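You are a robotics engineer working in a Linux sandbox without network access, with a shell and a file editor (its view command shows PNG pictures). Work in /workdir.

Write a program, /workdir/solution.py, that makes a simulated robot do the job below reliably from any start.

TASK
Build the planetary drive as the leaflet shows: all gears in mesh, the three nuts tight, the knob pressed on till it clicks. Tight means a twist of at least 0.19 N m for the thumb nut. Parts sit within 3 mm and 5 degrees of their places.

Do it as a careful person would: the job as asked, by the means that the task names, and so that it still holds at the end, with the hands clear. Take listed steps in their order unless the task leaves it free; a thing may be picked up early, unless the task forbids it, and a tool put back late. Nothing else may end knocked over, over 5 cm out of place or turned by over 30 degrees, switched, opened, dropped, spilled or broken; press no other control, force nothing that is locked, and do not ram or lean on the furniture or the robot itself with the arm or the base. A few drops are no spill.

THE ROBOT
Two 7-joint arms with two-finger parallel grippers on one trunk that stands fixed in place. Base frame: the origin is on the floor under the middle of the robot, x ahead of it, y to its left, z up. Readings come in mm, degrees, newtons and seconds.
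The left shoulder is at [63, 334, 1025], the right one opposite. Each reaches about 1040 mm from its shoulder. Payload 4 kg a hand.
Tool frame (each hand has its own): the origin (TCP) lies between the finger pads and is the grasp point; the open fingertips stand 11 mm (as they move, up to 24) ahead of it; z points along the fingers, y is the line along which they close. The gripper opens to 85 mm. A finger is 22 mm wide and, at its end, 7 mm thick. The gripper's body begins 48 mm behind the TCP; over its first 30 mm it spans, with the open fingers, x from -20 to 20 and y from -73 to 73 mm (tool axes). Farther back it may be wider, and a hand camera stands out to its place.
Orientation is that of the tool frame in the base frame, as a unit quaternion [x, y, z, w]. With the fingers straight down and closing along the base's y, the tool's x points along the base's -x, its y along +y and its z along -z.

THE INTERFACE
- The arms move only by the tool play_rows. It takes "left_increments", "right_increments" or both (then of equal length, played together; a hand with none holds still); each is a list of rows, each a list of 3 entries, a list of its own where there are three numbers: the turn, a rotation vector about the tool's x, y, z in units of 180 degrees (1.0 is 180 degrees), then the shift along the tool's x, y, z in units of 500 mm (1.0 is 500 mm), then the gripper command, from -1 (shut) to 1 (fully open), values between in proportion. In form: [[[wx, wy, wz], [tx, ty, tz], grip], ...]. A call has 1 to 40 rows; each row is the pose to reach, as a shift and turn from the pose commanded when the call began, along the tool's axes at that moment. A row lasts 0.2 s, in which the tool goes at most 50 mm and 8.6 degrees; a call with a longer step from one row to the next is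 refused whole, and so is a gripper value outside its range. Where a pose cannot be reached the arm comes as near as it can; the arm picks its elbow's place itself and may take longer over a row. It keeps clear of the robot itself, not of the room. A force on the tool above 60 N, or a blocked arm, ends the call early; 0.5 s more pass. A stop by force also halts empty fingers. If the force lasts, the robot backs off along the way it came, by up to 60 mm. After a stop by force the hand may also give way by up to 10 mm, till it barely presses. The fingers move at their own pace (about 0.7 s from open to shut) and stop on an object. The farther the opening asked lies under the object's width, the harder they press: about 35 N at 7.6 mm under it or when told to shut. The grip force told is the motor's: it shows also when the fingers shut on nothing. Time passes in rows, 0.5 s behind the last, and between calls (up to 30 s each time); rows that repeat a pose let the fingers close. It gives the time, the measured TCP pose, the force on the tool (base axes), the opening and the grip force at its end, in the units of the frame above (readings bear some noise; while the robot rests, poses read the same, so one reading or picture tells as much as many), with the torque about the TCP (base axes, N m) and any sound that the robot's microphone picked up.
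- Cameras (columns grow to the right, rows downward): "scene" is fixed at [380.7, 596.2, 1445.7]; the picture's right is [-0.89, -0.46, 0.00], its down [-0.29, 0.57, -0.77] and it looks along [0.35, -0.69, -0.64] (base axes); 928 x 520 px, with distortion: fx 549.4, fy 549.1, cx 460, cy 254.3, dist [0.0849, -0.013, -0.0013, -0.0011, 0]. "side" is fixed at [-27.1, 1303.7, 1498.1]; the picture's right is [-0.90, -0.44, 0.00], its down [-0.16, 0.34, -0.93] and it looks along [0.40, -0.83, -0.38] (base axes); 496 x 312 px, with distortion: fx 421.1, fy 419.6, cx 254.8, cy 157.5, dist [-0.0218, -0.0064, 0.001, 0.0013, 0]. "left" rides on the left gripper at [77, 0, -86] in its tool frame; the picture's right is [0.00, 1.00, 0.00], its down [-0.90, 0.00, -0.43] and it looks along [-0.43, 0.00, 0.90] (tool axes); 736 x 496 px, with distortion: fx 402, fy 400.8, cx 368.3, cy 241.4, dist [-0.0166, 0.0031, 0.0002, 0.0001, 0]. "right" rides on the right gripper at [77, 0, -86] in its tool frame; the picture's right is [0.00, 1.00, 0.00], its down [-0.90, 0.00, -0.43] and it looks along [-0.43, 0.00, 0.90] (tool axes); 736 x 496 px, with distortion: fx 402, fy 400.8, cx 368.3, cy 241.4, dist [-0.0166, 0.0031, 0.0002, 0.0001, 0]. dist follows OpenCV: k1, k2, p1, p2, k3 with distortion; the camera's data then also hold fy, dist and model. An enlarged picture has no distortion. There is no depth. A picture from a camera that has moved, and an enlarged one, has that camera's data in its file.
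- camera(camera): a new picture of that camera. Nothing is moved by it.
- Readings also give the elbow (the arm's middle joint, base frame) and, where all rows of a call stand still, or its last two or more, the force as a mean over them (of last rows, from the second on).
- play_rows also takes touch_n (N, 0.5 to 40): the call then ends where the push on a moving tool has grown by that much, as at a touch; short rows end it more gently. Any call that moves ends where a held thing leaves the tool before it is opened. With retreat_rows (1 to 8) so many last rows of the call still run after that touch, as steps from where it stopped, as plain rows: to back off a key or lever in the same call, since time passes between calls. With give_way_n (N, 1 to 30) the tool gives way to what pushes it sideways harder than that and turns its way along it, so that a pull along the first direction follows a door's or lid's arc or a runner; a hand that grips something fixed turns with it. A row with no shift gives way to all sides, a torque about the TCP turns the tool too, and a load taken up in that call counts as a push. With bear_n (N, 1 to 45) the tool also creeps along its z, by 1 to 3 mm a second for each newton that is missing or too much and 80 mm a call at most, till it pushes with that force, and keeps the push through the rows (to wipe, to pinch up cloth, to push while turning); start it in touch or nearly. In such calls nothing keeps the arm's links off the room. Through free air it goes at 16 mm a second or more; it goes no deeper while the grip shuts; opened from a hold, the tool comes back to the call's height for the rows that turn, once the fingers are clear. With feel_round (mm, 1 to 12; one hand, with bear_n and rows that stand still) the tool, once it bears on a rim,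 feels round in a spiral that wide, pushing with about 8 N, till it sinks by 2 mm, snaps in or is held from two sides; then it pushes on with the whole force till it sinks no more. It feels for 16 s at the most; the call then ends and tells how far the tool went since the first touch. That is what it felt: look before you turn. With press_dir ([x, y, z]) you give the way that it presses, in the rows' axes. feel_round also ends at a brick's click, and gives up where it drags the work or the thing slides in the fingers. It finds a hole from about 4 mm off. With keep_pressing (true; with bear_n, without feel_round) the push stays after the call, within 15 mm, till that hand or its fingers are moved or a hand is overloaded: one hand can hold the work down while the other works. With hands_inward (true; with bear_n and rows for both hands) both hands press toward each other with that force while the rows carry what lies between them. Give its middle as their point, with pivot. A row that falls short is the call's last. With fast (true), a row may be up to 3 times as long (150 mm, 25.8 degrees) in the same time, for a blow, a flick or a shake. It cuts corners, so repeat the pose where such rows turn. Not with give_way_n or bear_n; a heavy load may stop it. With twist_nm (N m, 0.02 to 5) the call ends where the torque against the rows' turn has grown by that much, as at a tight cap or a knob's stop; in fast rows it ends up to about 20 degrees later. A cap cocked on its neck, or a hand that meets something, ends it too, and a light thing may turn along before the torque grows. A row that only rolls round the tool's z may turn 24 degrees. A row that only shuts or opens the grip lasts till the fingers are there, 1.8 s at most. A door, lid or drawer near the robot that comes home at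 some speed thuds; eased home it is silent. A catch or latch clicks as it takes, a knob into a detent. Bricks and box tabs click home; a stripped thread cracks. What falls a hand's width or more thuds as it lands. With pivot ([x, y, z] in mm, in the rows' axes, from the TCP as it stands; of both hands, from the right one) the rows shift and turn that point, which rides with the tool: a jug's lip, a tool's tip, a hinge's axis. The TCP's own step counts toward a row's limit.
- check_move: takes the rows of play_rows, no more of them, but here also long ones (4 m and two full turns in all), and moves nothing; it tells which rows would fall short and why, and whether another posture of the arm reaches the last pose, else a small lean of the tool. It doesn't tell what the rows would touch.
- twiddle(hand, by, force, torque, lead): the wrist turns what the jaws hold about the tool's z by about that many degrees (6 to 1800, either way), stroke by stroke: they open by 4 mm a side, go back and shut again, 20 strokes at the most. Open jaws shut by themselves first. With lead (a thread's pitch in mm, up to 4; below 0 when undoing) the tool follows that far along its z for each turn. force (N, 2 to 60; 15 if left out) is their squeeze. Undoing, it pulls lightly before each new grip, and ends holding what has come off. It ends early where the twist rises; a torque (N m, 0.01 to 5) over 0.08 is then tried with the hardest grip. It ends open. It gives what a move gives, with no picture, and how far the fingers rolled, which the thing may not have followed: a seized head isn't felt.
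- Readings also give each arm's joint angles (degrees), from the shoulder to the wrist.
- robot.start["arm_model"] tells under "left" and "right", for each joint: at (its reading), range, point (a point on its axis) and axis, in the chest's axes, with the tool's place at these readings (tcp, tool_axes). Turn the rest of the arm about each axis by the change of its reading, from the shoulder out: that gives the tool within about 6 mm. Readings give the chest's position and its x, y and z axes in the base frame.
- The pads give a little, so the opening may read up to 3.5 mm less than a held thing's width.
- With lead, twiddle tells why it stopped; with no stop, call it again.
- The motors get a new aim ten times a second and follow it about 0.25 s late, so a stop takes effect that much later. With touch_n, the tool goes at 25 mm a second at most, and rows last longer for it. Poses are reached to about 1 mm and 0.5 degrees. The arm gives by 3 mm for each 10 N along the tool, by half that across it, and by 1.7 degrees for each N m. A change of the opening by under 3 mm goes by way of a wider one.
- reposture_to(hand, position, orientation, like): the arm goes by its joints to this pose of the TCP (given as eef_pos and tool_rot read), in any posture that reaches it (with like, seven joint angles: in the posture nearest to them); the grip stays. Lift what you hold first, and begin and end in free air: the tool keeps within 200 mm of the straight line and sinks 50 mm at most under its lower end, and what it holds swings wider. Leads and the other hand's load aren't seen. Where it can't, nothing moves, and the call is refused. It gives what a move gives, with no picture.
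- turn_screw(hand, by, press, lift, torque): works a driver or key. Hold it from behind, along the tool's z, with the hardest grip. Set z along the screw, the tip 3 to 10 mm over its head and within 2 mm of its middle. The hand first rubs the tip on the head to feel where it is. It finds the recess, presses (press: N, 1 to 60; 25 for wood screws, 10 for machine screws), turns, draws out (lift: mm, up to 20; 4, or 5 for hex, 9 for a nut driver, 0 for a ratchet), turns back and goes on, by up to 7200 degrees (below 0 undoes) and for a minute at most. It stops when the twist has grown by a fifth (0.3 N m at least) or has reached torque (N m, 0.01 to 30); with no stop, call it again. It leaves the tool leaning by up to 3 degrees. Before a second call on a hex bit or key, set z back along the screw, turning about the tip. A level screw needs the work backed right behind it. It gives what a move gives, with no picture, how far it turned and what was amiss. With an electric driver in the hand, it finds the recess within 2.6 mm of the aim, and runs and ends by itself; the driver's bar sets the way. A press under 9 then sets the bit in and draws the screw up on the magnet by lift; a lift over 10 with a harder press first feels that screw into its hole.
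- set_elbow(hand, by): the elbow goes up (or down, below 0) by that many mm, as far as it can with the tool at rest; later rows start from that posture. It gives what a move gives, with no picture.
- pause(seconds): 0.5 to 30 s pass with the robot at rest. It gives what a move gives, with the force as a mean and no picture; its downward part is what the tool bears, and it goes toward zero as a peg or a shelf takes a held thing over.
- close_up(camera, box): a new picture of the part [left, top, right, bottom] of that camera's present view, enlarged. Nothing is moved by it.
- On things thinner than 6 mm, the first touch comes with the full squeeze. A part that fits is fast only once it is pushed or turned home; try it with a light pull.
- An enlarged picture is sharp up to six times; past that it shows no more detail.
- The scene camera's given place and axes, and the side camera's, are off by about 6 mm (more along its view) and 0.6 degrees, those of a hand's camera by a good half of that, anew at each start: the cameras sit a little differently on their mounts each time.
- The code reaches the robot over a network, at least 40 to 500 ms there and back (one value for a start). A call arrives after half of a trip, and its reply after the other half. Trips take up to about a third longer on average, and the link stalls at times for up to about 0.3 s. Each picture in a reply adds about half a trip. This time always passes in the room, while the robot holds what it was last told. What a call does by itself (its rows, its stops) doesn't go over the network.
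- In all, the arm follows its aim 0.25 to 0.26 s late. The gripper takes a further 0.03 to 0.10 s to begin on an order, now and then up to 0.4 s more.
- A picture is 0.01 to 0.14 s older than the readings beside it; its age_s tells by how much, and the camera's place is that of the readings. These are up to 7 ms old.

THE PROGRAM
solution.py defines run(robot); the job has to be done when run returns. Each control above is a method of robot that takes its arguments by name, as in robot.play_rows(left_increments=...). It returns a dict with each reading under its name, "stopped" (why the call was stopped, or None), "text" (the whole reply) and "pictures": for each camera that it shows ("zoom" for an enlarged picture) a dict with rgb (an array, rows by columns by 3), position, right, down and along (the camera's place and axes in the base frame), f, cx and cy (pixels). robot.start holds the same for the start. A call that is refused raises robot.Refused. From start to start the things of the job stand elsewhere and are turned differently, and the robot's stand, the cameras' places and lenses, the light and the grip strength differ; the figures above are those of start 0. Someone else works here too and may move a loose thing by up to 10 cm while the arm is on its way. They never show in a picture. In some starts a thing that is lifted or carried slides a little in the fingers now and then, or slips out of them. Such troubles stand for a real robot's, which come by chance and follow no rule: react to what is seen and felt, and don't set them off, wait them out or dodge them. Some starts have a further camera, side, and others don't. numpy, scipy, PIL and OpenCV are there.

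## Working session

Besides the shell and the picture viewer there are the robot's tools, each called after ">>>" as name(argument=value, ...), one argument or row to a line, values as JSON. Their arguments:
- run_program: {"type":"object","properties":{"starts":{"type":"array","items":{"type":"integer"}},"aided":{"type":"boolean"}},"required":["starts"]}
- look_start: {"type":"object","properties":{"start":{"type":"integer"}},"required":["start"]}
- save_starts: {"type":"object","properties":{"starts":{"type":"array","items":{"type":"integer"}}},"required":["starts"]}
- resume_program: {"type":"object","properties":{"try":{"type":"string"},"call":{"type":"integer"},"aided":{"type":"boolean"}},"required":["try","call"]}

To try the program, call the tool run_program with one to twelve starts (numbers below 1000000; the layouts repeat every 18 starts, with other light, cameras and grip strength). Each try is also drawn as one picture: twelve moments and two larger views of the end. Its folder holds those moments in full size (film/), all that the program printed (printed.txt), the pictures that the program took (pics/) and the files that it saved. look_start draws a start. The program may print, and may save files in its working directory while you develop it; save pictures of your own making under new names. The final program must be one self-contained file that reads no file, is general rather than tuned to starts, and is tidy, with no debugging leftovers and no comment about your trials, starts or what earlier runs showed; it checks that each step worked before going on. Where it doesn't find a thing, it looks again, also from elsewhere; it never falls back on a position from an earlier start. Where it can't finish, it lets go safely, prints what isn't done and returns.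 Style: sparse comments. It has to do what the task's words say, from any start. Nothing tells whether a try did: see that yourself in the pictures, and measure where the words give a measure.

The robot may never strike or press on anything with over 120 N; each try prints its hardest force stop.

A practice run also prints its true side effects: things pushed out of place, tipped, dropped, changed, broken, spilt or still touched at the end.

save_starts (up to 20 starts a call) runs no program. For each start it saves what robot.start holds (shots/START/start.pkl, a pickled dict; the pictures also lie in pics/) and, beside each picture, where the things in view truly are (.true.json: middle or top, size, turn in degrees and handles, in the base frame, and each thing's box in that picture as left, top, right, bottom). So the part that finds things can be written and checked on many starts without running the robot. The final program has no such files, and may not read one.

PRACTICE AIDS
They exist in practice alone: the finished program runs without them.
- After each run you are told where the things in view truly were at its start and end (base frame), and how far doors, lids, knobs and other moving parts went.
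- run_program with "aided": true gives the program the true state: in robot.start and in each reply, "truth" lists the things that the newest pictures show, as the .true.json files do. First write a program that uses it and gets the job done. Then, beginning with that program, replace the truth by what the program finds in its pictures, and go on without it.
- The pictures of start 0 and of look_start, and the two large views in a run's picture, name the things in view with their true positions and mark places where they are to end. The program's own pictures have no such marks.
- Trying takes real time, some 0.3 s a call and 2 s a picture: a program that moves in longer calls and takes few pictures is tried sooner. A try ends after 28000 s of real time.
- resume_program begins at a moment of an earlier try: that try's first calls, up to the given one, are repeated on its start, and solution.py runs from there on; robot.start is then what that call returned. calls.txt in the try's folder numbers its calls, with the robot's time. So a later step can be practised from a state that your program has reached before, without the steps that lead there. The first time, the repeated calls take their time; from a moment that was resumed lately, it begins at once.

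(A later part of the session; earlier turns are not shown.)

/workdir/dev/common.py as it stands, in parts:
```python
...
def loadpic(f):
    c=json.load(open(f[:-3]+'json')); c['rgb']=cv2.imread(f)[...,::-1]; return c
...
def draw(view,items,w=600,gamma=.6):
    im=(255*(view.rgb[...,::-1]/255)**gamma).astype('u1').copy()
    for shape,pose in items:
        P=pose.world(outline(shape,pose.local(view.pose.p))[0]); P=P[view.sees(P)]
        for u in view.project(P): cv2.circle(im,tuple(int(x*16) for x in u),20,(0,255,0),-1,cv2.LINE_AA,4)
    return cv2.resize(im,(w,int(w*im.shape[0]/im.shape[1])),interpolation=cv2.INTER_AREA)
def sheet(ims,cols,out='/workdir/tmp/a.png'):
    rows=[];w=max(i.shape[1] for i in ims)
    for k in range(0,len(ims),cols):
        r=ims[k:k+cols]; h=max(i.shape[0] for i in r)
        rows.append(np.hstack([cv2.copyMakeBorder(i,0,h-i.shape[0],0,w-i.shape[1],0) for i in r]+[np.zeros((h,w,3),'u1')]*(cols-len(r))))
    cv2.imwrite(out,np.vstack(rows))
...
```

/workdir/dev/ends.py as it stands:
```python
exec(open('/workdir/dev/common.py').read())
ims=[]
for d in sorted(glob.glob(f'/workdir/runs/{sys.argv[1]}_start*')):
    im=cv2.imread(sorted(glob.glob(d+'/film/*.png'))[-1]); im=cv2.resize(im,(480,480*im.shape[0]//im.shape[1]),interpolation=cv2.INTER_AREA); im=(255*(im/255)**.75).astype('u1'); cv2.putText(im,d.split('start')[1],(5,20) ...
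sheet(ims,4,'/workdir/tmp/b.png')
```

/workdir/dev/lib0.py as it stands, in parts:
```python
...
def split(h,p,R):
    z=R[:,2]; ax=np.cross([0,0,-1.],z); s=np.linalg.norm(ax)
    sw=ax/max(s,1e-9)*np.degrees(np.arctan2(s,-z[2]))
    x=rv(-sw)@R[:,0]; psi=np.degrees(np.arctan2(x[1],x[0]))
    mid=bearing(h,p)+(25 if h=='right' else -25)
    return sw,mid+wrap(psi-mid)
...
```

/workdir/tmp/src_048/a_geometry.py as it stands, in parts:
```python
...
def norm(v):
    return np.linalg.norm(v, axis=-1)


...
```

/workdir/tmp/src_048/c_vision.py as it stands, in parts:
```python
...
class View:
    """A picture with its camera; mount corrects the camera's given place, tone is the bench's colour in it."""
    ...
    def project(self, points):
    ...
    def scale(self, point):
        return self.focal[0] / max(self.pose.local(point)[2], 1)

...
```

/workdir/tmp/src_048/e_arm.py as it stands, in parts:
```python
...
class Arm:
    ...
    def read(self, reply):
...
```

```bash
cd /workdir && cat src/g_grasp.py
```

```text
# ---------------------------------------------------------------- handling a part

HOVER, PLAY, SPIN_STEP, EDGE_MARGIN = 60, 3.5, 15, 120
FAIR = 0.38   # the share of its edges by which a part is recognised


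@dataclass
class Grasp:
    tool: Pose      # in the part's frame
    width: float
    opening: float
    cost: float


def stack(poses):
    return np.array([pose.p for pose in poses]), np.array([pose.R for pose in poses])


def spins(pose, period=0):
    return [pose.turned(turn(a * Z), pose.p) for a in np.arange(0, 359.9, period or SPIN_STEP)]


def helix(start, about, angle, pace=ROW_TURN):
    """The rows that turn a nut clockwise by angle, down a thread of 1 mm pitch."""
    angles = np.linspace(0, angle, int(abs(angle) / pace) + 2)[1:]
    return [start.turned(turn(-a * Z), about) + -a / 360 * Z for a in angles]


def side_grips(shape, band, lean, standing):
    """Places (out, up) for the fingertips' middle that put a band between pads leant by lean, and their costs."""
    half, bottom, top = band
    out, up = np.array(list(product(np.arange(-9, 10.), np.arange(bottom - 6, top + 6.)))).T
    sin, cos = np.sin(np.radians(lean)), np.cos(np.radians(lean))
    along = np.linspace(bottom, top, 20) - up[:, None]
    x, z = along * sin - out[:, None] * cos, -along * cos - out[:, None] * sin
    held = np.clip(np.minimum(11 - abs(x), 0.7 - z) / 3.7, 0, 1).mean(1)
    good = held * (top - bottom) > 2.5
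    if half < shape.radius - 5 and shape is not RING:
        good &= (up - 11 * abs(sin) >= bottom + 2) & (cos > 0)
    good &= up - 11 * abs(sin) >= 0.7 + 2 * cos if standing else out * np.sign(sin) + 11 * abs(cos) < shape.radius - 1
    cost = 5 * (1 - held) ** 2 + (x.mean(1) / 16) ** 2 + (z.mean(1) / 60) ** 2
    return out[good], up[good], cost[good]


def grip_families(part, standing):
    """Yields (tool axes, fingertip places, their costs, width, family) in the part's frame.

    With these grips the part can be set down standing, or else lying."""
    shape, up = part.shape, part.pose.R[2]
    for band in shape.bands[:1] if standing else shape.bands:
        if shape is RING:
            bearings = np.arange(0, 360, 2 * shape.period) + 90
        elif shape.teeth and band[0] > 20:
            bearings = np.arange(0, 360, shape.period / 2) + 90
        else:
            bearings = np.arange(0, 360, 15) + heading(up)
        for lean in range(-48, 73, 8) if standing else np.outer((-1, 1), range(40, 141, 10)).flat:
            out, rise, cost = side_grips(shape, band, lean, standing)
            for (bearing, R), rim in product(zip(bearings, stance(bearings, lean)), (-67.6, 67.6) if shape is RING else (0,)):
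                if len(cost) and R[:, 2] @ up < -0.35:
                    tips = out[:, None] * toward(bearing) + rise[:, None] * Z + rim * R[:, 1]
                    yield R, tips, cost, 2 * band[0], (lean, rim)
    if not standing and abs(up[2]) < 0.5 and shape.height < 25:
        for lean, side in product(range(-60, 61, 10), (-1, 1)):
            z = turn(lean * Z) @ unit(-up * [1, 1, 0])
            deep, off = np.array(list(product(np.arange(-3, 5.1), np.arange(-8, 8.1)))).T
            R = np.array([np.cross(side * Z, z), side * Z, z]).T
            tips = shape.height / 2 * Z + deep[:, None] * z + off[:, None] * R[:, 0]
            yield R, tips, 2.4 + (1 - deep / 5) ** 2 + (off / 12) ** 2, shape.height, ("ends", lean)


class Hand(Arm):
    def grasps(self, part, standing=True):
        """The best few grasps of each family that touch nothing else."""
        obstacles, options = self.obstacles(part), []
        near = [o for o in obstacles if o.distance(part.middle) < part.shape.radius + 40]
        for (R, tips, cost, width, family), play in product(grip_families(part, standing), (5, 2)):
            sides = np.outer((-1, 1), (width / 2, width / 2 + play + 7)).ravel()
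            edges = np.array([*product((-11, -4, 4, 11), sides, [0]), *product((-11, 11), sides, [-8])])
            gap = clearance(near, part.pose.world(tips[:, None] + edges @ R.T))
            total = np.where(gap < 1, np.inf, cost + 1.5 * np.exp(1.2 - gap)) + (5 - play) / 3
            best = total.argmin()
            if np.isfinite(total[best]):
                tool = Pose(tips[best] - fingertip(width) * R[:, 2], R)
                options.append((family, Grasp(tool, width, width + 2 * play, total[best])))
        for opening in {grasp.opening for _, grasp in options}:
            batch = [grasp for _, grasp in options if grasp.opening == opening]
            p, R = stack([part.pose @ grasp.tool for grasp in batch])
            costs = self.effort(p, R, opening, obstacles, 0.8) + self.effort(p + HOVER * Z, R, opening, obstacles, 1)
            for grasp, cost in zip(batch, costs):
                grasp.cost += cost / 2
        families = {}
        for family, grasp in sorted(options, key=lambda option: option[1].cost):
            if np.isfinite(grasp.cost):
                families.setdefault(family, []).append(grasp)
        return [grasp for family in families.values() for grasp in family[:3]]

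    def choose(self, part, onward, standing):
        """The grasps that allow what is to follow. Of a reversible part, the better end counts as its top."""
        options = []
        for pose in [part.pose] + [part.pose @ Pose(part.shape.height * Z, turn(180 * X))] * part.shape.reversible:
            part.pose = pose
            grasps = self.grasps(part, standing)
            for grasp in grasps:
                grasp.cost += onward(self, grasp)
            options.append(((pose, grasps), min([grasp.cost for grasp in grasps], default=np.inf)))
        (part.pose, grasps), _ = min(options, key=second)
        return [grasp for grasp in grasps if np.isfinite(grasp.cost)]

    def costs_to_put(self, part, tool, width, places, sweep=0):
        """What it costs to bring a part held by tool to each of the places, and to turn it clockwise there by sweep."""
        p, R = stack([place @ tool for place in places])
        cost = self.effort(p, R, width + 2 * PLAY, self.obstacles(part), 0.8) + self.postures(p + 50 * Z, R)[1].min(1)
        return np.max([np.roll(cost / 2, n) for n in range(1 + sweep // SPIN_STEP)], 0)

    def glance(self, part):
        """Views of a part from where the hand is."""
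        return self.room.screened([self.close_up(part.middle, max(part.shape.radius, part.shape.height / 2) + 11)], part)

    def feel(self, depth, force, pace=2.):
        """Goes down by depth, or up, till the force grows. True if it went all the way."""
        path = line(self.aim, self.aim + -depth * Z, shift=pace)
        return self.play(path + path[-1:], touch_n=force)

    def lift(self, height):
        """Goes straight up, but leaves a load behind that proves to be fast."""
        part, top = self.load, self.aim + height * Z
        fast = part and not any(self.feel(-10, 5) for _ in range(2)) and self.holds()
        if fast:
            part.doubt = 1
            self.release()
        clear = self.aim + np.clip(top.p[2] - self.aim.p[2], 0, 20) * Z
        self.play(line(self.aim, clear, shift=7) + line(clear, top, shift=18) + [top])
        if "out of reach" in self.reply["text"]:   # leaning outward eases both the wrist and the elbow
            pitch = swing(self.aim.p - self.shoulder, top.p - self.shoulder)
            self.play(line(self.aim, top.turned(pitch @ pitch, top.p), shift=7))
        if fast:
            raise Trouble(f"the {part.shape.name} doesn't come away")

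    def way_inland(self, height):
        """A way up by height that takes the load back from the bench's edge, as far as there is room."""
        bench, top = self.room.bench, self.aim + height * Z
        lacking = EDGE_MARGIN - bench.local(self.load.middle)[0]
        for rise, share, slope in product((0, height / 2), (1, 0.6), (0, -0.4, 0.4, -1, 1)) if lacking > 10 else ():
            shift = bench.R @ [1, slope, 0] * lacking * share
            poses = [self.aim + rise * Z, self.aim + (rise * Z + shift), top + shift]
            track = self.follow(self.q, through(poses, shift=6))
            if track and self.gaps(track[2:], self.obstacles()).min() > 6:
                return poses
        return [top]

    def reach_for(self, part, grasps, sweep=0):
        """Brings the open fingers round a part, by the cheapest of the grasps to which there is a way."""
        for grasp in sorted((grasp for grasp in grasps if np.isfinite(grasp.cost)), key=lambda grasp: grasp.cost)[:10]:
            goal = part.pose @ grasp.tool
            if self.opening != grasp.opening:
                self.grip(grasp.opening)
            if self.go(goal + HOVER * Z, [goal] + helix(goal, part.pose.p, sweep)):
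                break
        else:
            raise Trouble(f"the {self.side} arm finds no way to the {part.shape.name}")
        views = self.glance(part)
        pose, score = fit(part.shape, part.pose, views, (1.2, 0.8, 0.5), SHIFT)
        in_sight = views[0].sees(np.vstack(part.hulls())).mean() > (0.25 if part.shape.radius > 30 else 0.7)
        if in_sight and (score < 0.3 or norm(pose.p - part.pose.p) > 2):
            part.doubt = 2
            raise Trouble(f"the {part.shape.name} is no longer where it was")
        clear = max(part.top + 3 - goal.world([[x, 0, fingertip(grasp.opening)] for x in (-11, 11)])[:, 2].min(), 5)
        self.move(goal + clear * Z, shift=15)
        if not self.play(line(goal + clear * Z, goal, shift=3) + [goal], touch_n=5) and norm(self.tcp.p - goal.p) > 2.5:
            part.doubt = 2
            raise Trouble(f"the fingers met something on their way to the {part.shape.name}")
        return grasp

    def pick(self, part, grasps):
        grasp = self.reach_for(part, grasps)
        if part.pose.tilt > 60 and part.shape.radius < 10:   # a thin roller must be gripped right down at its bed
            self.feel(4, 2, 0.7)
        hold = self.tcp.inv() @ part.pose
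        self.grip(grasp.width + 1, grasp.width - 3, 0, 0)
        if abs(self.width - grasp.width) > 3.5:
            self.grip(max(grasp.opening, self.width + 2 * PLAY))
            part.doubt = 2
            raise Trouble(f"the fingers missed the {part.shape.name}")
        self.load, self.hold = part, hold + (grasp.tool.inv().p - hold.p) * Y
        self.first_hold, self.load_width = self.hold, self.width
        self.lift(22)
        self.move(*self.way_inland(HOVER - 22), shift=18)
        self.gauge_load()

    def jiggle(self, middle, radius):
        """Rubs the load lightly round the tool pose middle, rocking it about its axis."""
        most = np.degrees(1.6 / self.load.shape.radius)
        path = [middle.turned(turn(most * np.sin(t / 3) * Z), self.load.pose.p) + radius * t / 28 * toward(50. * t)
                for t in range(29)]
        self.play(path + [middle] * 2, bear_n=3, press_dir=(-self.aim.R[2]).tolist())

    def twist(self, axis):
        """The torque (N m) against a clockwise turn about an upright axis, as a mean of some readings."""
        readings = []
        for _ in range(4):
            self.read(self.robot.pause(seconds=0.5))
            readings.append(self.moment[2] + np.cross(self.tcp.p - axis, self.force)[2] / 1000)
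        return np.mean(readings)

    def stroke(self, nut, seat, sweep, twist, exact=False):
        """Grips a nut, turns it toward its seat, lets go and turns back. True if it resisted with that twist.

        The twist peaks briefly at each facet of the rim, so an exact stroke is slow."""
        start, wide, axis = self.aim, self.opening, nut.pose.p
        self.grip(wide - 7, 0, 0, 0)
        if exact:
            twist = max(twist - self.twist(axis), 0.06)
        path = helix(start, axis, sweep, 1.2 if exact else ROW_TURN)
        self.play(path + path[-1:], twist_nm=twist)
        resisted = "torque" in str(self.reply["stopped"])
        turned = norm(rotvec(self.aim.R @ start.R.T))
        sink = -np.clip(axis[2] - seat.p[2], 0, turned / 360) * Z
        start, nut.pose, self.opening = start + sink, nut.pose + sink, wide
        if not self.play([self.aim] * 3 + helix(start, axis, turned)[-2::-1] + [start] * 2):
            raise Trouble("the hand was stopped at the thumb nut")
        if self.elbow_room(self.q, self.room.fixtures) < 0:
            raise Trouble("the elbow has strayed toward the wall")
        return resisted

    def holds(self):
        return self.width > self.load_width / 2

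    def gauge_load(self):
        """Sees how the part sits in the fingers now."""
        part, shape = self.load, self.load.shape
        if not self.holds():
            raise Trouble(f"the {shape.name} has slipped out of the fingers")
        views, guess, unslid = self.glance(part), self.tcp @ self.hold, self.tcp @ self.first_hold

        def merit(found):
            """One view tells little of height and tilt, so a change in them must show clearly."""
            pose, score = found
            rises = np.array([(pose.at(shape.height / 2) - old.at(shape.height / 2))[2] for old in (guess, unslid)])
            tilts = angle_between(pose.axis, np.array([guess.axis, unslid.axis]))
            doubts = np.minimum(0.012 * tilts, 0.08) + np.maximum(0.03 * rises, np.minimum(-0.015 * rises, 0.08))
            return score - min(doubts[1], (2 * doubts[0] + doubts[1]) / 3)

        fits = [fit(shape, start, views, free=free) for start, free in ((unslid, FLAT), (guess, FLAT), (guess, UPRIGHT))]
        fits.append(fit(shape, fits[-1][0], views, (1.2, 0.7, 0.4, 0.25, 0.2)))
        pose, score = max(fits, key=merit)
        if shape.period and score < 0.8:
            pose, score = max((pose, score), best_turn(shape, pose, views), key=merit)
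        if score < (0.72 if shape.radius > 30 else 0.55):
            slid = [guess.turned(turn(a * self.tcp.R[:, 1]), self.tcp.at(18)) + self.tcp.R @ (x, 0, z)
                    for a, x, z in product((-20, -10, 0, 10, 20), (-6, -3, 0, 3, 6), (-3, 0, 3, 6, 9))]
            fits = sorted((fit(shape, start, views, (2, 1.2, 0.7)) for start in slid), key=merit)
            fits = [shaken(shape, best_turn(shape, start, views)[0], views) for start, _ in fits[-3:]]
            pose, score = max((pose, score + 0.04), *fits, key=merit)
        if score < 0.3:
            raise Trouble(f"the {shape.name} can't be made out in the fingers")
        part.pose = pose if shape.period else Pose(pose.p, swing(guess.axis, pose.axis) @ guess.R)
        self.hold = self.tcp.inv() @ part.pose

    def carry(self, places, rise, extra=0, sweep=0):
        """Takes the load to above the best of the places, and gives that place."""
        tool = self.hold.inv()
        cost = self.costs_to_put(self.load, tool, self.width, places, sweep) + extra
        cost += norm(rotvec(stack(places)[1] @ self.load.pose.R.T)) / 200
        for i in np.argsort(cost)[:10]:
            goal = places[i] @ tool
            if np.isfinite(cost[i]) and self.go(goal + rise * Z, [goal] + helix(goal, places[i].p, sweep)):
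                return places[i]
        raise Trouble(f"the {self.load.shape.name} can't be brought to its place as it is held")

    def release(self):
        self.load = None
        self.grip(self.width - 3, self.width + 1, self.width + 2 * PLAY)

    def withdraw(self):
        """Lifts the hand clear of all that is near."""
        height = PLATE_HEIGHT + 125 if self.room.base.distance(self.tcp.p) < 90 else 100
        rise = self.room.level + height - self.tcp.p[2]
        if rise > 10:
            self.lift(rise)
```

>>> run_program(
  starts=[324,325,326,327,329,330,331,332,351,346],
)

```text
start 324: the program ran to its end; ended at 1871 s after 801 calls; force stops 0; side effects: none; picture: runs/049_start324/film.png
truly, at the start (base frame, mm): drive base middle [721.0, -102.0, 783.0], turned -83.0 degrees; brass bush middle [656.0, -514.0, 746.0], turned -176.0 degrees; planet gear middle [600.0, 239.0, 755.0], turned 155.0 degrees; brass bush middle [566.0, -261.0, 748.0], turned 59.0 degrees; planet gear middle [578.0, -40.0, 747.0], turned -94.0 degrees; brass bush middle [535.0, -207.0, 748.0], turned -119.0 degrees; planet gear middle [880.0, 164.0, 747.0], turned 167.0 degrees; sun gear middle [528.0, -470.0, 762.0], turned -45.0 degrees; ring gear middle [723.0, 95.0, 755.0], turned -86.0 degrees; gear cover middle [759.0, -443.0, 756.0], turned -73.0 degrees; thumb nut middle [696.0, -319.0, 755.0], turned -129.0 degrees; thumb nut middle [566.0, -149.0, 747.0], turned -112.0 degrees; thumb nut middle [561.0, -304.0, 747.0], turned -90.0 degrees; hand knob middle [583.0, 144.0, 758.0], turned 143.0 degrees; ring gear board middle [692.0, 140.0, 744.0], turned -86.0 degrees; new pinion middle [677.0, 360.0, 754.0], turned -90.0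 degrees
truly, at the end (base frame, mm): drive base middle [721.0, -102.0, 783.0], turned -83.0 degrees; planet gear middle [705.0, -139.0, 805.0], turned 30.0 degrees; brass bush middle [696.0, -70.0, 806.0], turned 60.0 degrees; planet gear middle [696.0, -70.0, 805.0], turned -90.0 degrees; brass bush middle [704.0, -140.0, 806.0], turned -105.0 degrees; planet gear middle [761.0, -97.0, 805.0], turned 175.0 degrees; sun gear middle [721.0, -102.0, 820.0], turned 37.0 degrees; ring gear middle [721.0, -102.0, 805.0], turned -49.0 degrees; gear cover middle [721.0, -102.0, 823.0], turned -83.0 degrees; thumb nut middle [705.0, -140.0, 826.0], turned -22.0 degrees; thumb nut middle [696.0, -70.0, 826.0], turned -64.0 degrees; thumb nut middle [761.0, -98.0, 826.0], turned -76.0 degrees; hand knob middle [721.0, -102.0, 842.0], turned 105.0 degrees; knurled nut middle [636.0, 550.0, 830.0], turned -90.0 degrees; sun gear board middle [706.0, -369.0, 744.0], turned -90.0 degrees; rack jaw middle [670.0, 540.0, 817.0], turned 90.0 degrees
Setback: the right arm was stopped: stopped in row 9 (right hand): the held thing left the tool; the commanded pose is now the measured one.
The planetary drive is built.

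start 325: the program ran to its end; ended at 1840 s after 683 calls; force stops 0; side effects: none; picture: runs/049_start325/film.png
truly, at the start (base frame, mm): drive base middle [732.0, -110.0, 783.0], turned -90.0 degrees; brass bush middle [622.0, -336.0, 756.0], turned -23.0 degrees; planet gear middle [881.0, 183.0, 747.0], turned -8.0 degrees; brass bush middle [573.0, -512.0, 748.0], turned -25.0 degrees; planet gear middle [584.0, 111.0, 753.0], turned 0.0 degrees; brass bush middle [768.0, -299.0, 756.0], turned 135.0 degrees; planet gear middle [614.0, 207.0, 755.0], turned -157.0 degrees; sun gear middle [572.0, -90.0, 762.0], turned -147.0 degrees; ring gear middle [744.0, 63.0, 755.0], turned 176.0 degrees; gear cover middle [793.0, -435.0, 756.0], turned 93.0 degrees; thumb nut middle [557.0, -258.0, 747.0], turned 167.0 degrees; thumb nut middle [565.0, -192.0, 747.0], turned -114.0 degrees; thumb nut middle [655.0, -218.0, 751.0], turned 16.0 degrees; hand knob middle [573.0, 54.0, 750.0], turned -174.0 degrees; sun gear board middle [707.0, -355.0, 744.0], turned -90.0 degrees
truly, at the end (base frame, mm): drive base middle [732.0, -110.0, 783.0], turned -90.0 degrees; brass bush middle [773.0, -110.0, 806.0], turned 58.0 degrees; planet gear middle [773.0, -110.0, 805.0], turned -23.0 degrees; planet gear middle [713.0, -145.0, 805.0], turned -47.0 degrees; brass bush middle [712.0, -145.0, 806.0], turned 132.0 degrees; planet gear middle [712.0, -75.0, 805.0], turned -96.0 degrees; sun gear middle [732.0, -110.0, 820.0], turned -179.0 degrees; ring gear middle [732.0, -110.0, 805.0], turned -175.0 degrees; gear cover middle [733.0, -110.0, 823.0], turned 150.0 degrees; thumb nut middle [712.0, -75.0, 826.0], turned 145.0 degrees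; thumb nut middle [773.0, -110.0, 826.0], turned -176.0 degrees; thumb nut middle [712.0, -145.0, 826.0], turned 8.0 degrees; hand knob middle [732.0, -110.0, 842.0], turned 179.0 degrees; knurled nut middle [636.0, 550.0, 830.0], turned -90.0 degrees; sun gear board middle [707.0, -355.0, 744.0], turned -90.0 degrees; rack jaw middle [670.0, 540.0, 817.0], turned 90.0 degrees
The planetary drive is built.

start 326: the program ran to its end; ended at 1995 s after 794 calls; force stops 0; side effects: none; picture: runs/049_start326/film.png
truly, at the start (base frame, mm): drive base middle [736.0, -73.0, 783.0], turned -94.0 degrees; brass bush middle [612.0, -47.0, 748.0], turned -34.0 degrees; planet gear middle [892.0, 279.0, 747.0], turned -166.0 degrees; brass bush middle [569.0, -130.0, 748.0], turned 167.0 degrees; planet gear middle [743.0, 295.0, 755.0], turned -112.0 degrees; brass bush middle [553.0, -241.0, 748.0], turned -53.0 degrees; planet gear middle [572.0, 270.0, 753.0], turned 52.0 degrees; sun gear middle [597.0, 12.0, 762.0], turned -37.0 degrees; ring gear middle [719.0, 147.0, 755.0], turned -91.0 degrees; gear cover middle [730.0, -391.0, 756.0], turned -177.0 degrees; thumb nut middle [569.0, -338.0, 747.0], turned 77.0 degrees; thumb nut middle [634.0, -221.0, 755.0], turned -102.0 degrees; thumb nut middle [683.0, -256.0, 755.0], turned -7.0 degrees; hand knob middle [563.0, 116.0, 753.0], turned -73.0 degrees; sun gear board middle [707.0, -305.0, 744.0], turned -90.0 degrees; ring gear board middle [692.0, 195.0, 744.0], turned -91.0 degrees
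truly, at the end (base frame, mm): drive base middle [736.0, -73.0, 783.0], turned -94.0 degrees; brass bush middle [776.0, -75.0, 806.0], turned -113.0 degrees; planet gear middle [776.0, -75.0, 805.0], turned -163.0 degrees; brass bush middle [718.0, -37.0, 806.0], turned -150.0 degrees; planet gear middle [719.0, -37.0, 805.0], turned -95.0 degrees; brass bush middle [713.0, -107.0, 806.0], turned -44.0 degrees; planet gear middle [714.0, -106.0, 805.0], turned 2.0 degrees; sun gear middle [736.0, -73.0, 820.0], turned -41.0 degrees; ring gear middle [736.0, -72.0, 805.0], turned -48.0 degrees; gear cover middle [736.0, -72.0, 823.0], turned -94.0 degrees; thumb nut middle [776.0, -75.0, 826.0], turned -115.0 degrees; thumb nut middle [713.0, -107.0, 826.0], turned -65.0 degrees; thumb nut middle [718.0, -37.0, 826.0], turned 59.0 degrees; hand knob middle [736.0, -73.0, 842.0], turned -173.0 degrees; knurled nut middle [636.0, 600.0, 830.0], turned -90.0 degrees; sun gear board middle [707.0, -305.0, 744.0], turned -90.0 degrees
Setback: the right arm was stopped: out of reach.
Setback: the ring gear doesn't sit right.
The planetary drive is built.

start 327: the program ran to its end; ended at 1893 s after 741 calls; force stops 0; side effects: none; picture: runs/049_start327/film.png
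truly, at the start (base frame, mm): drive base middle [717.0, -109.0, 783.0], turned -94.0 degrees; brass bush middle [769.0, -222.0, 756.0], turned -45.0 degrees; planet gear middle [826.0, 253.0, 753.0], turned 76.0 degrees; brass bush middle [568.0, -390.0, 748.0], turned -144.0 degrees; planet gear middle [563.0, 105.0, 747.0], turned -2.0 degrees; brass bush middle [822.0, -279.0, 756.0], turned -152.0 degrees; planet gear middle [562.0, 272.0, 747.0], turned 84.0 degrees; sun gear middle [592.0, -54.0, 762.0], turned 163.0 degrees; ring gear middle [735.0, 88.0, 755.0], turned -90.0 degrees; gear cover middle [752.0, -398.0, 756.0], turned -88.0 degrees; thumb nut middle [737.0, -299.0, 755.0], turned -176.0 degrees; thumb nut middle [725.0, -513.0, 747.0], turned -66.0 degrees; thumb nut middle [562.0, -129.0, 747.0], turned -119.0 degrees; hand knob middle [582.0, -228.0, 750.0], turned 72.0 degrees; ring gear board middle [707.0, 135.0, 744.0], turned -90.0 degrees; sun gear board middle [715.0, -344.0, 744.0], turned -88.0 degrees
truly, at the end (base frame, mm): drive base middle [717.0, -109.0, 783.0], turned -94.0 degrees; brass bush middle [757.0, -112.0, 806.0], turned -20.0 degrees; planet gear middle [757.0, -111.0, 805.0], turned 70.0 degrees; brass bush middle [694.0, -143.0, 806.0], turned -105.0 degrees; planet gear middle [699.0, -73.0, 805.0], turned -50.0 degrees; brass bush middle [699.0, -73.0, 806.0], turned -154.0 degrees; planet gear middle [695.0, -142.0, 805.0], turned 69.0 degrees; sun gear middle [717.0, -109.0, 820.0], turned 175.0 degrees; ring gear middle [716.0, -109.0, 805.0], turned -67.0 degrees; gear cover middle [717.0, -108.0, 823.0], turned -94.0 degrees; thumb nut middle [694.0, -143.0, 826.0], turned -97.0 degrees; thumb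 nut middle [757.0, -112.0, 826.0], turned 34.0 degrees; thumb nut middle [699.0, -73.0, 826.0], turned -85.0 degrees; hand knob middle [717.0, -109.0, 842.0], turned 72.0 degrees; knurled nut middle [636.0, 550.0, 830.0], turned -90.0 degrees; sun gear board middle [715.0, -344.0, 744.0], turned -88.0 degrees
Setback: the left arm was stopped: stopped in row 10 (left hand): the held thing left the tool; the commanded pose is now the measured one.
Setback: the left arm was stopped: stopped in row 4 (left hand): the held thing left the tool; the commanded pose is now the measured one.
The planetary drive is built.

start 329: the program ran to its end; ended at 1806 s after 712 calls; force stops 0; side effects: none; picture: runs/049_start329/film.png
truly, at the start (base frame, mm): drive base middle [731.0, -94.0, 783.0], turned -89.0 degrees; brass bush middle [602.0, -108.0, 748.0], turned 54.0 degrees; planet gear middle [856.0, 256.0, 747.0], turned -52.0 degrees; brass bush middle [569.0, -315.0, 748.0], turned 92.0 degrees; planet gear middle [673.0, 249.0, 755.0], turned -90.0 degrees; brass bush middle [537.0, -373.0, 748.0], turned -18.0 degrees; planet gear middle [560.0, 257.0, 755.0], turned -148.0 degrees; sun gear middle [586.0, -204.0, 762.0], turned -21.0 degrees; ring gear middle [701.0, 104.0, 755.0], turned -90.0 degrees; gear cover middle [742.0, -410.0, 756.0], turned -90.0 degrees; thumb nut middle [590.0, -275.0, 750.0], turned 134.0 degrees; thumb nut middle [889.0, -376.0, 747.0], turned 6.0 degrees; thumb nut middle [674.0, -297.0, 755.0], turned 118.0 degrees; hand knob middle [615.0, -41.0, 750.0], turned 110.0 degrees; sun gear board middle [707.0, -355.0, 744.0], turned -90.0 degrees; ring gear board middle [673.0, 151.0, 744.0], turned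 -90.0 degrees
truly, at the end (base frame, mm): drive base middle [731.0, -94.0, 783.0], turned -89.0 degrees; brass bush middle [712.0, -129.0, 806.0], turned 56.0 degrees; planet gear middle [710.0, -60.0, 805.0], turned -47.0 degrees; brass bush middle [771.0, -94.0, 806.0], turned -179.0 degrees; planet gear middle [712.0, -129.0, 805.0], turned -71.0 degrees; brass bush middle [710.0, -60.0, 806.0], turned -2.0 degrees; planet gear middle [771.0, -93.0, 805.0], turned -47.0 degrees; sun gear middle [731.0, -94.0, 820.0], turned -28.0 degrees; ring gear middle [731.0, -94.0, 805.0], turned -63.0 degrees; gear cover middle [732.0, -94.0, 823.0], turned -89.0 degrees; thumb nut middle [711.0, -130.0, 826.0], turned 59.0 degrees; thumb nut middle [772.0, -94.0, 826.0], turned 28.0 degrees; thumb nut middle [710.0, -60.0, 826.0], turned 89.0 degrees; hand knob middle [731.0, -94.0, 842.0], turned 63.0 degrees; knurled nut middle [636.0, 550.0, 830.0], turned -90.0 degrees; sun gear board middle [707.0, -355.0, 744.0], turned -90.0 degrees
The planetary drive is built.

start 330: the program ran to its end; ended at 2224 s after 808 calls; force stops 0; side effects: none; picture: runs/049_start330/film.png
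truly, at the start (base frame, mm): drive base middle [701.0, -66.0, 783.0], turned -82.0 degrees; planet gear middle [562.0, 187.0, 747.0], turned 177.0 degrees; brass bush middle [678.0, -461.0, 748.0], turned -164.0 degrees; planet gear middle [798.0, 342.0, 752.0], turned 109.0 degrees; brass bush middle [575.0, 20.0, 748.0], turned 167.0 degrees; planet gear middle [571.0, 266.0, 747.0], turned -80.0 degrees; sun gear middle [566.0, -82.0, 762.0], turned -96.0 degrees; ring gear middle [744.0, 150.0, 755.0], turned -91.0 degrees; gear cover middle [742.0, -360.0, 756.0], turned -90.0 degrees; thumb nut middle [623.0, -205.0, 755.0], turned 114.0 degrees; thumb nut middle [855.0, -357.0, 747.0], turned 13.0 degrees; thumb nut middle [546.0, -419.0, 747.0], turned 21.0 degrees; hand knob middle [555.0, 92.0, 750.0], turned 106.0 degrees; ring gear board middle [716.0, 198.0, 744.0], turned -91.0 degrees; door middle [-50.0, -522.0, 999.0], turned to 0.0 degrees (shut 0.0, open 100.0)
truly, at the end (base frame, mm): drive base middle [701.0, -66.0, 783.0], turned -82.0 degrees; brass bush middle [686.0, -104.0, 806.0], turned -94.0 degrees; planet gear middle [686.0, -103.0, 805.0], turned 130.0 degrees; planet gear middle [740.0, -60.0, 805.0], turned 35.0 degrees; planet gear middle [676.0, -35.0, 805.0], turned -85.0 degrees; sun gear middle [701.0, -66.0, 820.0], turned -85.0 degrees; ring gear middle [701.0, -66.0, 805.0], turned -55.0 degrees; gear cover middle [701.0, -67.0, 823.0], turned 38.0 degrees; thumb nut middle [685.0, -104.0, 826.0], turned 91.0 degrees; thumb nut middle [741.0, -61.0, 826.0], turned 66.0 degrees; thumb nut middle [676.0, -34.0, 826.0], turned -116.0 degrees; hand knob middle [701.0, -66.0, 842.0], turned 113.0 degrees; knurled nut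 middle [636.0, 600.0, 830.0], turned -90.0 degrees; sun gear board middle [707.0, -305.0, 744.0], turned -90.0 degrees; rack jaw middle [670.0, 590.0, 817.0], turned 90.0 degrees; shaft bracket middle [677.0, 600.0, 823.0], turned -90.0 degrees
truly, parts that move: door turns from 0 (shut) to 100 (open) degrees: 0 at the start, 0 to 0 on the way, 0 at the end
Setback: the left arm was stopped: stopped in row 11 (left hand): the held thing left the tool; the commanded pose is now the measured one.
Setback: the gear cover is no longer where it was.
Setback: no gear cover lies where one seemed to.
The planetary drive is built.

start 331: the program ran to its end; ended at 1935 s after 768 calls; force stops 0; side effects: none; picture: runs/049_start331/film.png
truly, at the start (base frame, mm): drive base middle [730.0, -57.0, 783.0], turned -95.0 degrees; brass bush middle [560.0, 43.0, 748.0], turned 165.0 degrees; planet gear middle [984.0, 227.0, 747.0], turned 37.0 degrees; brass bush middle [554.0, -205.0, 748.0], turned -104.0 degrees; planet gear middle [695.0, 310.0, 755.0], turned 176.0 degrees; brass bush middle [627.0, -361.0, 756.0], turned -19.0 degrees; planet gear middle [559.0, 162.0, 747.0], turned -28.0 degrees; sun gear middle [599.0, -85.0, 762.0], turned -59.0 degrees; ring gear middle [735.0, 138.0, 755.0], turned -90.0 degrees; gear cover middle [788.0, -378.0, 756.0], turned -86.0 degrees; thumb nut middle [537.0, -113.0, 747.0], turned -167.0 degrees; thumb nut middle [585.0, -464.0, 747.0], turned -8.0 degrees; thumb nut middle [568.0, -287.0, 747.0], turned 114.0 degrees; hand knob middle [602.0, 241.0, 758.0], turned -97.0 degrees; sun gear board middle [707.0, -305.0, 744.0], turned -90.0 degrees
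truly, at the end (base frame, mm): drive base middle [730.0, -57.0, 783.0], turned -95.0 degrees; planet gear middle [770.0, -60.0, 805.0], turned 42.0 degrees; planet gear middle [706.0, -89.0, 805.0], turned 90.0 degrees; planet gear middle [713.0, -20.0, 805.0], turned 41.0 degrees; sun gear middle [729.0, -57.0, 820.0], turned -64.0 degrees; ring gear middle [730.0, -57.0, 805.0], turned -96.0 degrees; gear cover middle [729.0, -57.0, 823.0], turned -95.0 degrees; thumb nut middle [770.0, -60.0, 826.0], turned -38.0 degrees; thumb nut middle [707.0, -90.0, 826.0], turned 81.0 degrees; thumb nut middle [712.0, -20.0, 826.0], turned -52.0 degrees; hand knob middle [729.0, -57.0, 842.0], turned -91.0 degrees; knurled nut middle [636.0, 600.0, 830.0], turned -90.0 degrees; rack jaw middle [670.0, 590.0, 817.0], turned 90.0 degrees; shaft bracket middle [677.0, 600.0, 823.0], turned -90.0 degrees; stripped pinion middle [677.0, 599.0, 795.0], turned 0.0 degrees; sun gear board middle [707.0, -305.0, 744.0], turned -90.0 degrees
Setback: the fingers missed the ring gear.
The planetary drive is built.

start 332: the program ran to its end; ended at 2490 s after 961 calls; force stops 0; side effects: none; picture: runs/049_start332/film.png
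truly, at the start (base frame, mm): drive base middle [733.0, -110.0, 783.0], turned -90.0 degrees; brass bush middle [616.0, -35.0, 748.0], turned 11.0 degrees; planet gear middle [567.0, 272.0, 754.0], turned -17.0 degrees; brass bush middle [569.0, -99.0, 748.0], turned -47.0 degrees; planet gear middle [564.0, 126.0, 755.0], turned -65.0 degrees; brass bush middle [552.0, -365.0, 748.0], turned -98.0 degrees; planet gear middle [640.0, 236.0, 755.0], turned -123.0 degrees; sun gear middle [556.0, -243.0, 762.0], turned -83.0 degrees; ring gear middle [691.0, 90.0, 755.0], turned -89.0 degrees; gear cover middle [758.0, -380.0, 756.0], turned 179.0 degrees; thumb nut middle [724.0, -500.0, 750.0], turned -103.0 degrees; thumb nut middle [605.0, -178.0, 747.0], turned -57.0 degrees; thumb nut middle [557.0, -307.0, 747.0], turned 46.0 degrees; hand knob middle [616.0, -81.0, 750.0], turned -46.0 degrees; ring gear board middle [663.0, 137.0, 744.0], turned -89.0 degrees; new pinion middle [677.0, 360.0, 754.0], turned -90.0 degrees
truly, at the end (base frame, mm): drive base middle [733.0, -110.0, 783.0], turned -90.0 degrees; brass bush middle [774.0, -109.0, 806.0], turned -47.0 degrees; planet gear middle [773.0, -109.0, 805.0], turned -143.0 degrees; brass bush middle [713.0, -75.0, 806.0], turned -46.0 degrees; planet gear middle [713.0, -145.0, 805.0], turned -73.0 degrees; planet gear middle [713.0, -75.0, 805.0], turned 144.0 degrees; sun gear middle [733.0, -110.0, 820.0], turned -30.0 degrees; ring gear middle [733.0, -109.0, 805.0], turned -56.0 degrees; gear cover middle [733.0, -109.0, 823.0], turned -90.0 degrees; thumb nut middle [713.0, -75.0, 826.0], turned 7.0 degrees; thumb nut middle [774.0, -110.0, 826.0], turned -49.0 degrees; thumb nut middle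 [737.0, -213.0, 747.0], turned 108.0 degrees; hand knob middle [616.0, -81.0, 750.0], turned -46.0 degrees; knurled nut middle [636.0, 550.0, 830.0], turned -90.0 degrees; sun gear board middle [716.0, -360.0, 744.0], turned -91.0 degrees; rack jaw middle [670.0, 540.0, 817.0], turned 90.0 degrees
Setback: the right arm was stopped: stopped in row 8 (right hand): the held thing left the tool; the commanded pose is now the measured one.
Setback: no thumb nut lies where one seemed to.
Setback: no thumb nut lies where one seemed to.
Setback: the fingers have no room at the thumb nut.
Setback: the fingers have no room at the thumb nut.
Setback: the fingers have no room at the thumb nut.
Setback: the fingers have no room at the thumb nut.
Setback: the fingers have no room at the thumb nut.
Setback: the fingers have no room at the thumb nut.
Setback: no thumb nut lies where one seemed to.
Setback: no thumb nut lies where one seemed to.
Setback: the fingers have no room at the thumb nut.
Setback: the fingers have no room at the thumb nut.
Setback: the fingers have no room at the thumb nut.
Setback: the fingers have no room at the thumb nut.
Setback: the fingers have no room at the thumb nut.
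Setback: the fingers have no room at the thumb nut.
Setback: no thumb nut lies where one seemed to.
Setback: no thumb nut lies where one seemed to.
Setback: the fingers have no room at the thumb nut.
Stopped: too many setbacks.
Not done: thumb nut, hand knob.

start 351: the program ran to its end; ended at 1827 s after 765 calls; force stops 0; side effects: none; picture: runs/049_start351/film.png
truly, at the start (base frame, mm): drive base middle [660.0, -206.0, 783.0], turned 16.0 degrees; brass bush middle [837.0, -354.0, 746.0], turned -97.0 degrees; planet gear middle [956.0, 71.0, 747.0], turned 65.0 degrees; brass bush middle [562.0, -521.0, 748.0], turned -58.0 degrees; planet gear middle [552.0, 61.0, 747.0], turned 47.0 degrees; brass bush middle [721.0, -605.0, 748.0], turned -20.0 degrees; planet gear middle [581.0, -30.0, 752.0], turned 58.0 degrees; sun gear middle [661.0, -347.0, 770.0], turned -107.0 degrees; ring gear middle [735.0, -12.0, 755.0], turned -90.0 degrees; gear cover middle [742.0, -510.0, 756.0], turned -90.0 degrees; thumb nut middle [618.0, -453.0, 755.0], turned -60.0 degrees; thumb nut middle [548.0, -338.0, 747.0], turned -96.0 degrees; thumb nut middle [733.0, -365.0, 755.0], turned -179.0 degrees; hand knob middle [521.0, -198.0, 750.0], turned -149.0 degrees; sun gear board middle [707.0, -455.0, 744.0], turned -90.0 degrees; ring gear board middle [707.0, 35.0, 744.0], turned -90.0 degrees
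truly, at the end (base frame, mm): drive base middle [660.0, -206.0, 783.0], turned 16.0 degrees; brass bush middle [699.0, -216.0, 806.0], turned -27.0 degrees; planet gear middle [700.0, -216.0, 805.0], turned 60.0 degrees; brass bush middle [632.0, -235.0, 806.0], turned -43.0 degrees; planet gear middle [649.0, -167.0, 805.0], turned 34.0 degrees; brass bush middle [649.0, -167.0, 806.0], turned -17.0 degrees; planet gear middle [632.0, -235.0, 805.0], turned 59.0 degrees; sun gear middle [660.0, -206.0, 820.0], turned -104.0 degrees; ring gear middle [660.0, -206.0, 805.0], turned -112.0 degrees; gear cover middle [660.0, -207.0, 823.0], turned -104.0 degrees; thumb nut middle [632.0, -235.0, 826.0], turned 8.0 degrees; thumb nut middle [699.0, -216.0, 826.0], turned -111.0 degrees; thumb nut middle [649.0, -167.0, 826.0], turned -163.0 degrees; hand knob middle [660.0, -206.0, 842.0], turned -143.0 degrees; door middle [-50.0, -672.0, 999.0], turned to 0.0 degrees (shut 0.0, open 100.0); sun gear board middle [707.0, -455.0, 744.0], turned -90.0 degrees
truly, parts that move: door turns from 0 (shut) to 100 (open) degrees: 0 at the start, 0 to 0 on the way, 0 at the end
Setback: no thumb nut lies where one seemed to.
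The planetary drive is built.

start 346: the program ran to its end; ended at 1568 s after 683 calls; force stops 0; side effects: none; picture: runs/049_start346/film.png
truly, at the start (base frame, mm): drive base middle [561.0, 552.0, 783.0], turned -43.0 degrees; brass bush middle [813.0, 221.0, 748.0], turned 88.0 degrees; planet gear middle [147.0, 732.0, 747.0], turned -151.0 degrees; brass bush middle [557.0, 379.0, 756.0], turned -68.0 degrees; planet gear middle [477.0, 942.0, 747.0], turned -91.0 degrees; brass bush middle [501.0, 450.0, 748.0], turned 169.0 degrees; planet gear middle [289.0, 895.0, 747.0], turned 129.0 degrees; sun gear middle [479.0, 392.0, 762.0], turned 20.0 degrees; ring gear middle [369.0, 634.0, 755.0], turned 137.0 degrees; gear cover middle [776.0, 333.0, 756.0], turned -47.0 degrees; thumb nut middle [439.0, 447.0, 747.0], turned -90.0 degrees; thumb nut middle [859.0, 441.0, 747.0], turned 25.0 degrees; thumb nut middle [704.0, 146.0, 747.0], turned 162.0 degrees; hand knob middle [284.0, 719.0, 758.0], turned 122.0 degrees; new pinion middle [189.0, 839.0, 754.0], turned -45.0 degrees; spares tray middle [189.0, 839.0, 749.0], turned -45.0 degrees
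truly, at the end (base frame, mm): drive base middle [562.0, 552.0, 783.0], turned -43.0 degrees; planet gear middle [573.0, 513.0, 805.0], turned -171.0 degrees; brass bush middle [589.0, 581.0, 806.0], turned -75.0 degrees; planet gear middle [522.0, 560.0, 805.0], turned -73.0 degrees; brass bush middle [573.0, 513.0, 806.0], turned 176.0 degrees; planet gear middle [589.0, 581.0, 805.0], turned 118.0 degrees; sun gear middle [562.0, 551.0, 820.0], turned 18.0 degrees; ring gear middle [561.0, 551.0, 805.0], turned 111.0 degrees; gear cover middle [562.0, 552.0, 823.0], turned -43.0 degrees; thumb nut middle [523.0, 561.0, 826.0], turned -38.0 degrees; thumb nut middle [574.0, 513.0, 826.0], turned 2.0 degrees; thumb nut middle [590.0, 581.0, 826.0], turned -146.0 degrees; hand knob middle [562.0, 551.0, 842.0], turned 129.0 degrees; door middle [334.0, -334.0, 999.0], turned to 0.0 degrees (shut 0.0, open 100.0); new pinion middle [189.0, 839.0, 754.0], turned -45.0 degrees; spares tray middle [189.0, 839.0, 749.0], turned -45.0 degrees
truly, parts that move: door turns from 0 (shut) to 100 (open) degrees: 0 at the start, 0 to 0 on the way, 0 at the end
The planetary drive is built.
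```

```bash
cd /workdir; python3 dev/ends.py 049; python3 - <<'E'
exec(open('/workdir/dev/common.py').read())
F=sorted(glob.glob('/workdir/runs/049_start332/pics/*.png'),key=lambda f:int(os.path.basename(f).split('_')[0]))
P=np.array([737,-213,748.]); ims=[]; names=[]
for f in F:
    if 'zoom' in f:
        v=View(loadpic(f)); u=v.project(P[None])[0]; h,w=v.rgb.shape[:2]
        if abs(u[0]-w/2)<w*.15 and abs(u[1]-h/2)<h*.2 and w/2/v.scale(P)<70: names.append(f)
print([os.path.basename(f)[:4] for f in names])
full=[f for f in F[-150:] if 'right' in f]
ims=[draw(View(loadpic(f)),[],560) for f in names[:4]+names[-2:]]
best=sorted(full,key=lambda f:norm(View(loadpic(f)).project(P[None])[0]-[368,240]))[:3]
sheet(ims+[draw(View(loadpic(f)),[],560) for f in best],3)
E
```

```text
['484_', '486_', '488_', '497_', '499_', '504_', '512_', '514_', '520_', '766_', '768_', '770_', '782_', '784_', '786_', '794_', '796_', '798_', '872_', '874_', '876_', '884_', '886_', '892_', '903_', '905_', '907_', '916_', '918_', '920_', '928_', '930_', '936_', '944_', '946_', '951_', '1025', '1027', '1029']
```

View /workdir/tmp/a.png

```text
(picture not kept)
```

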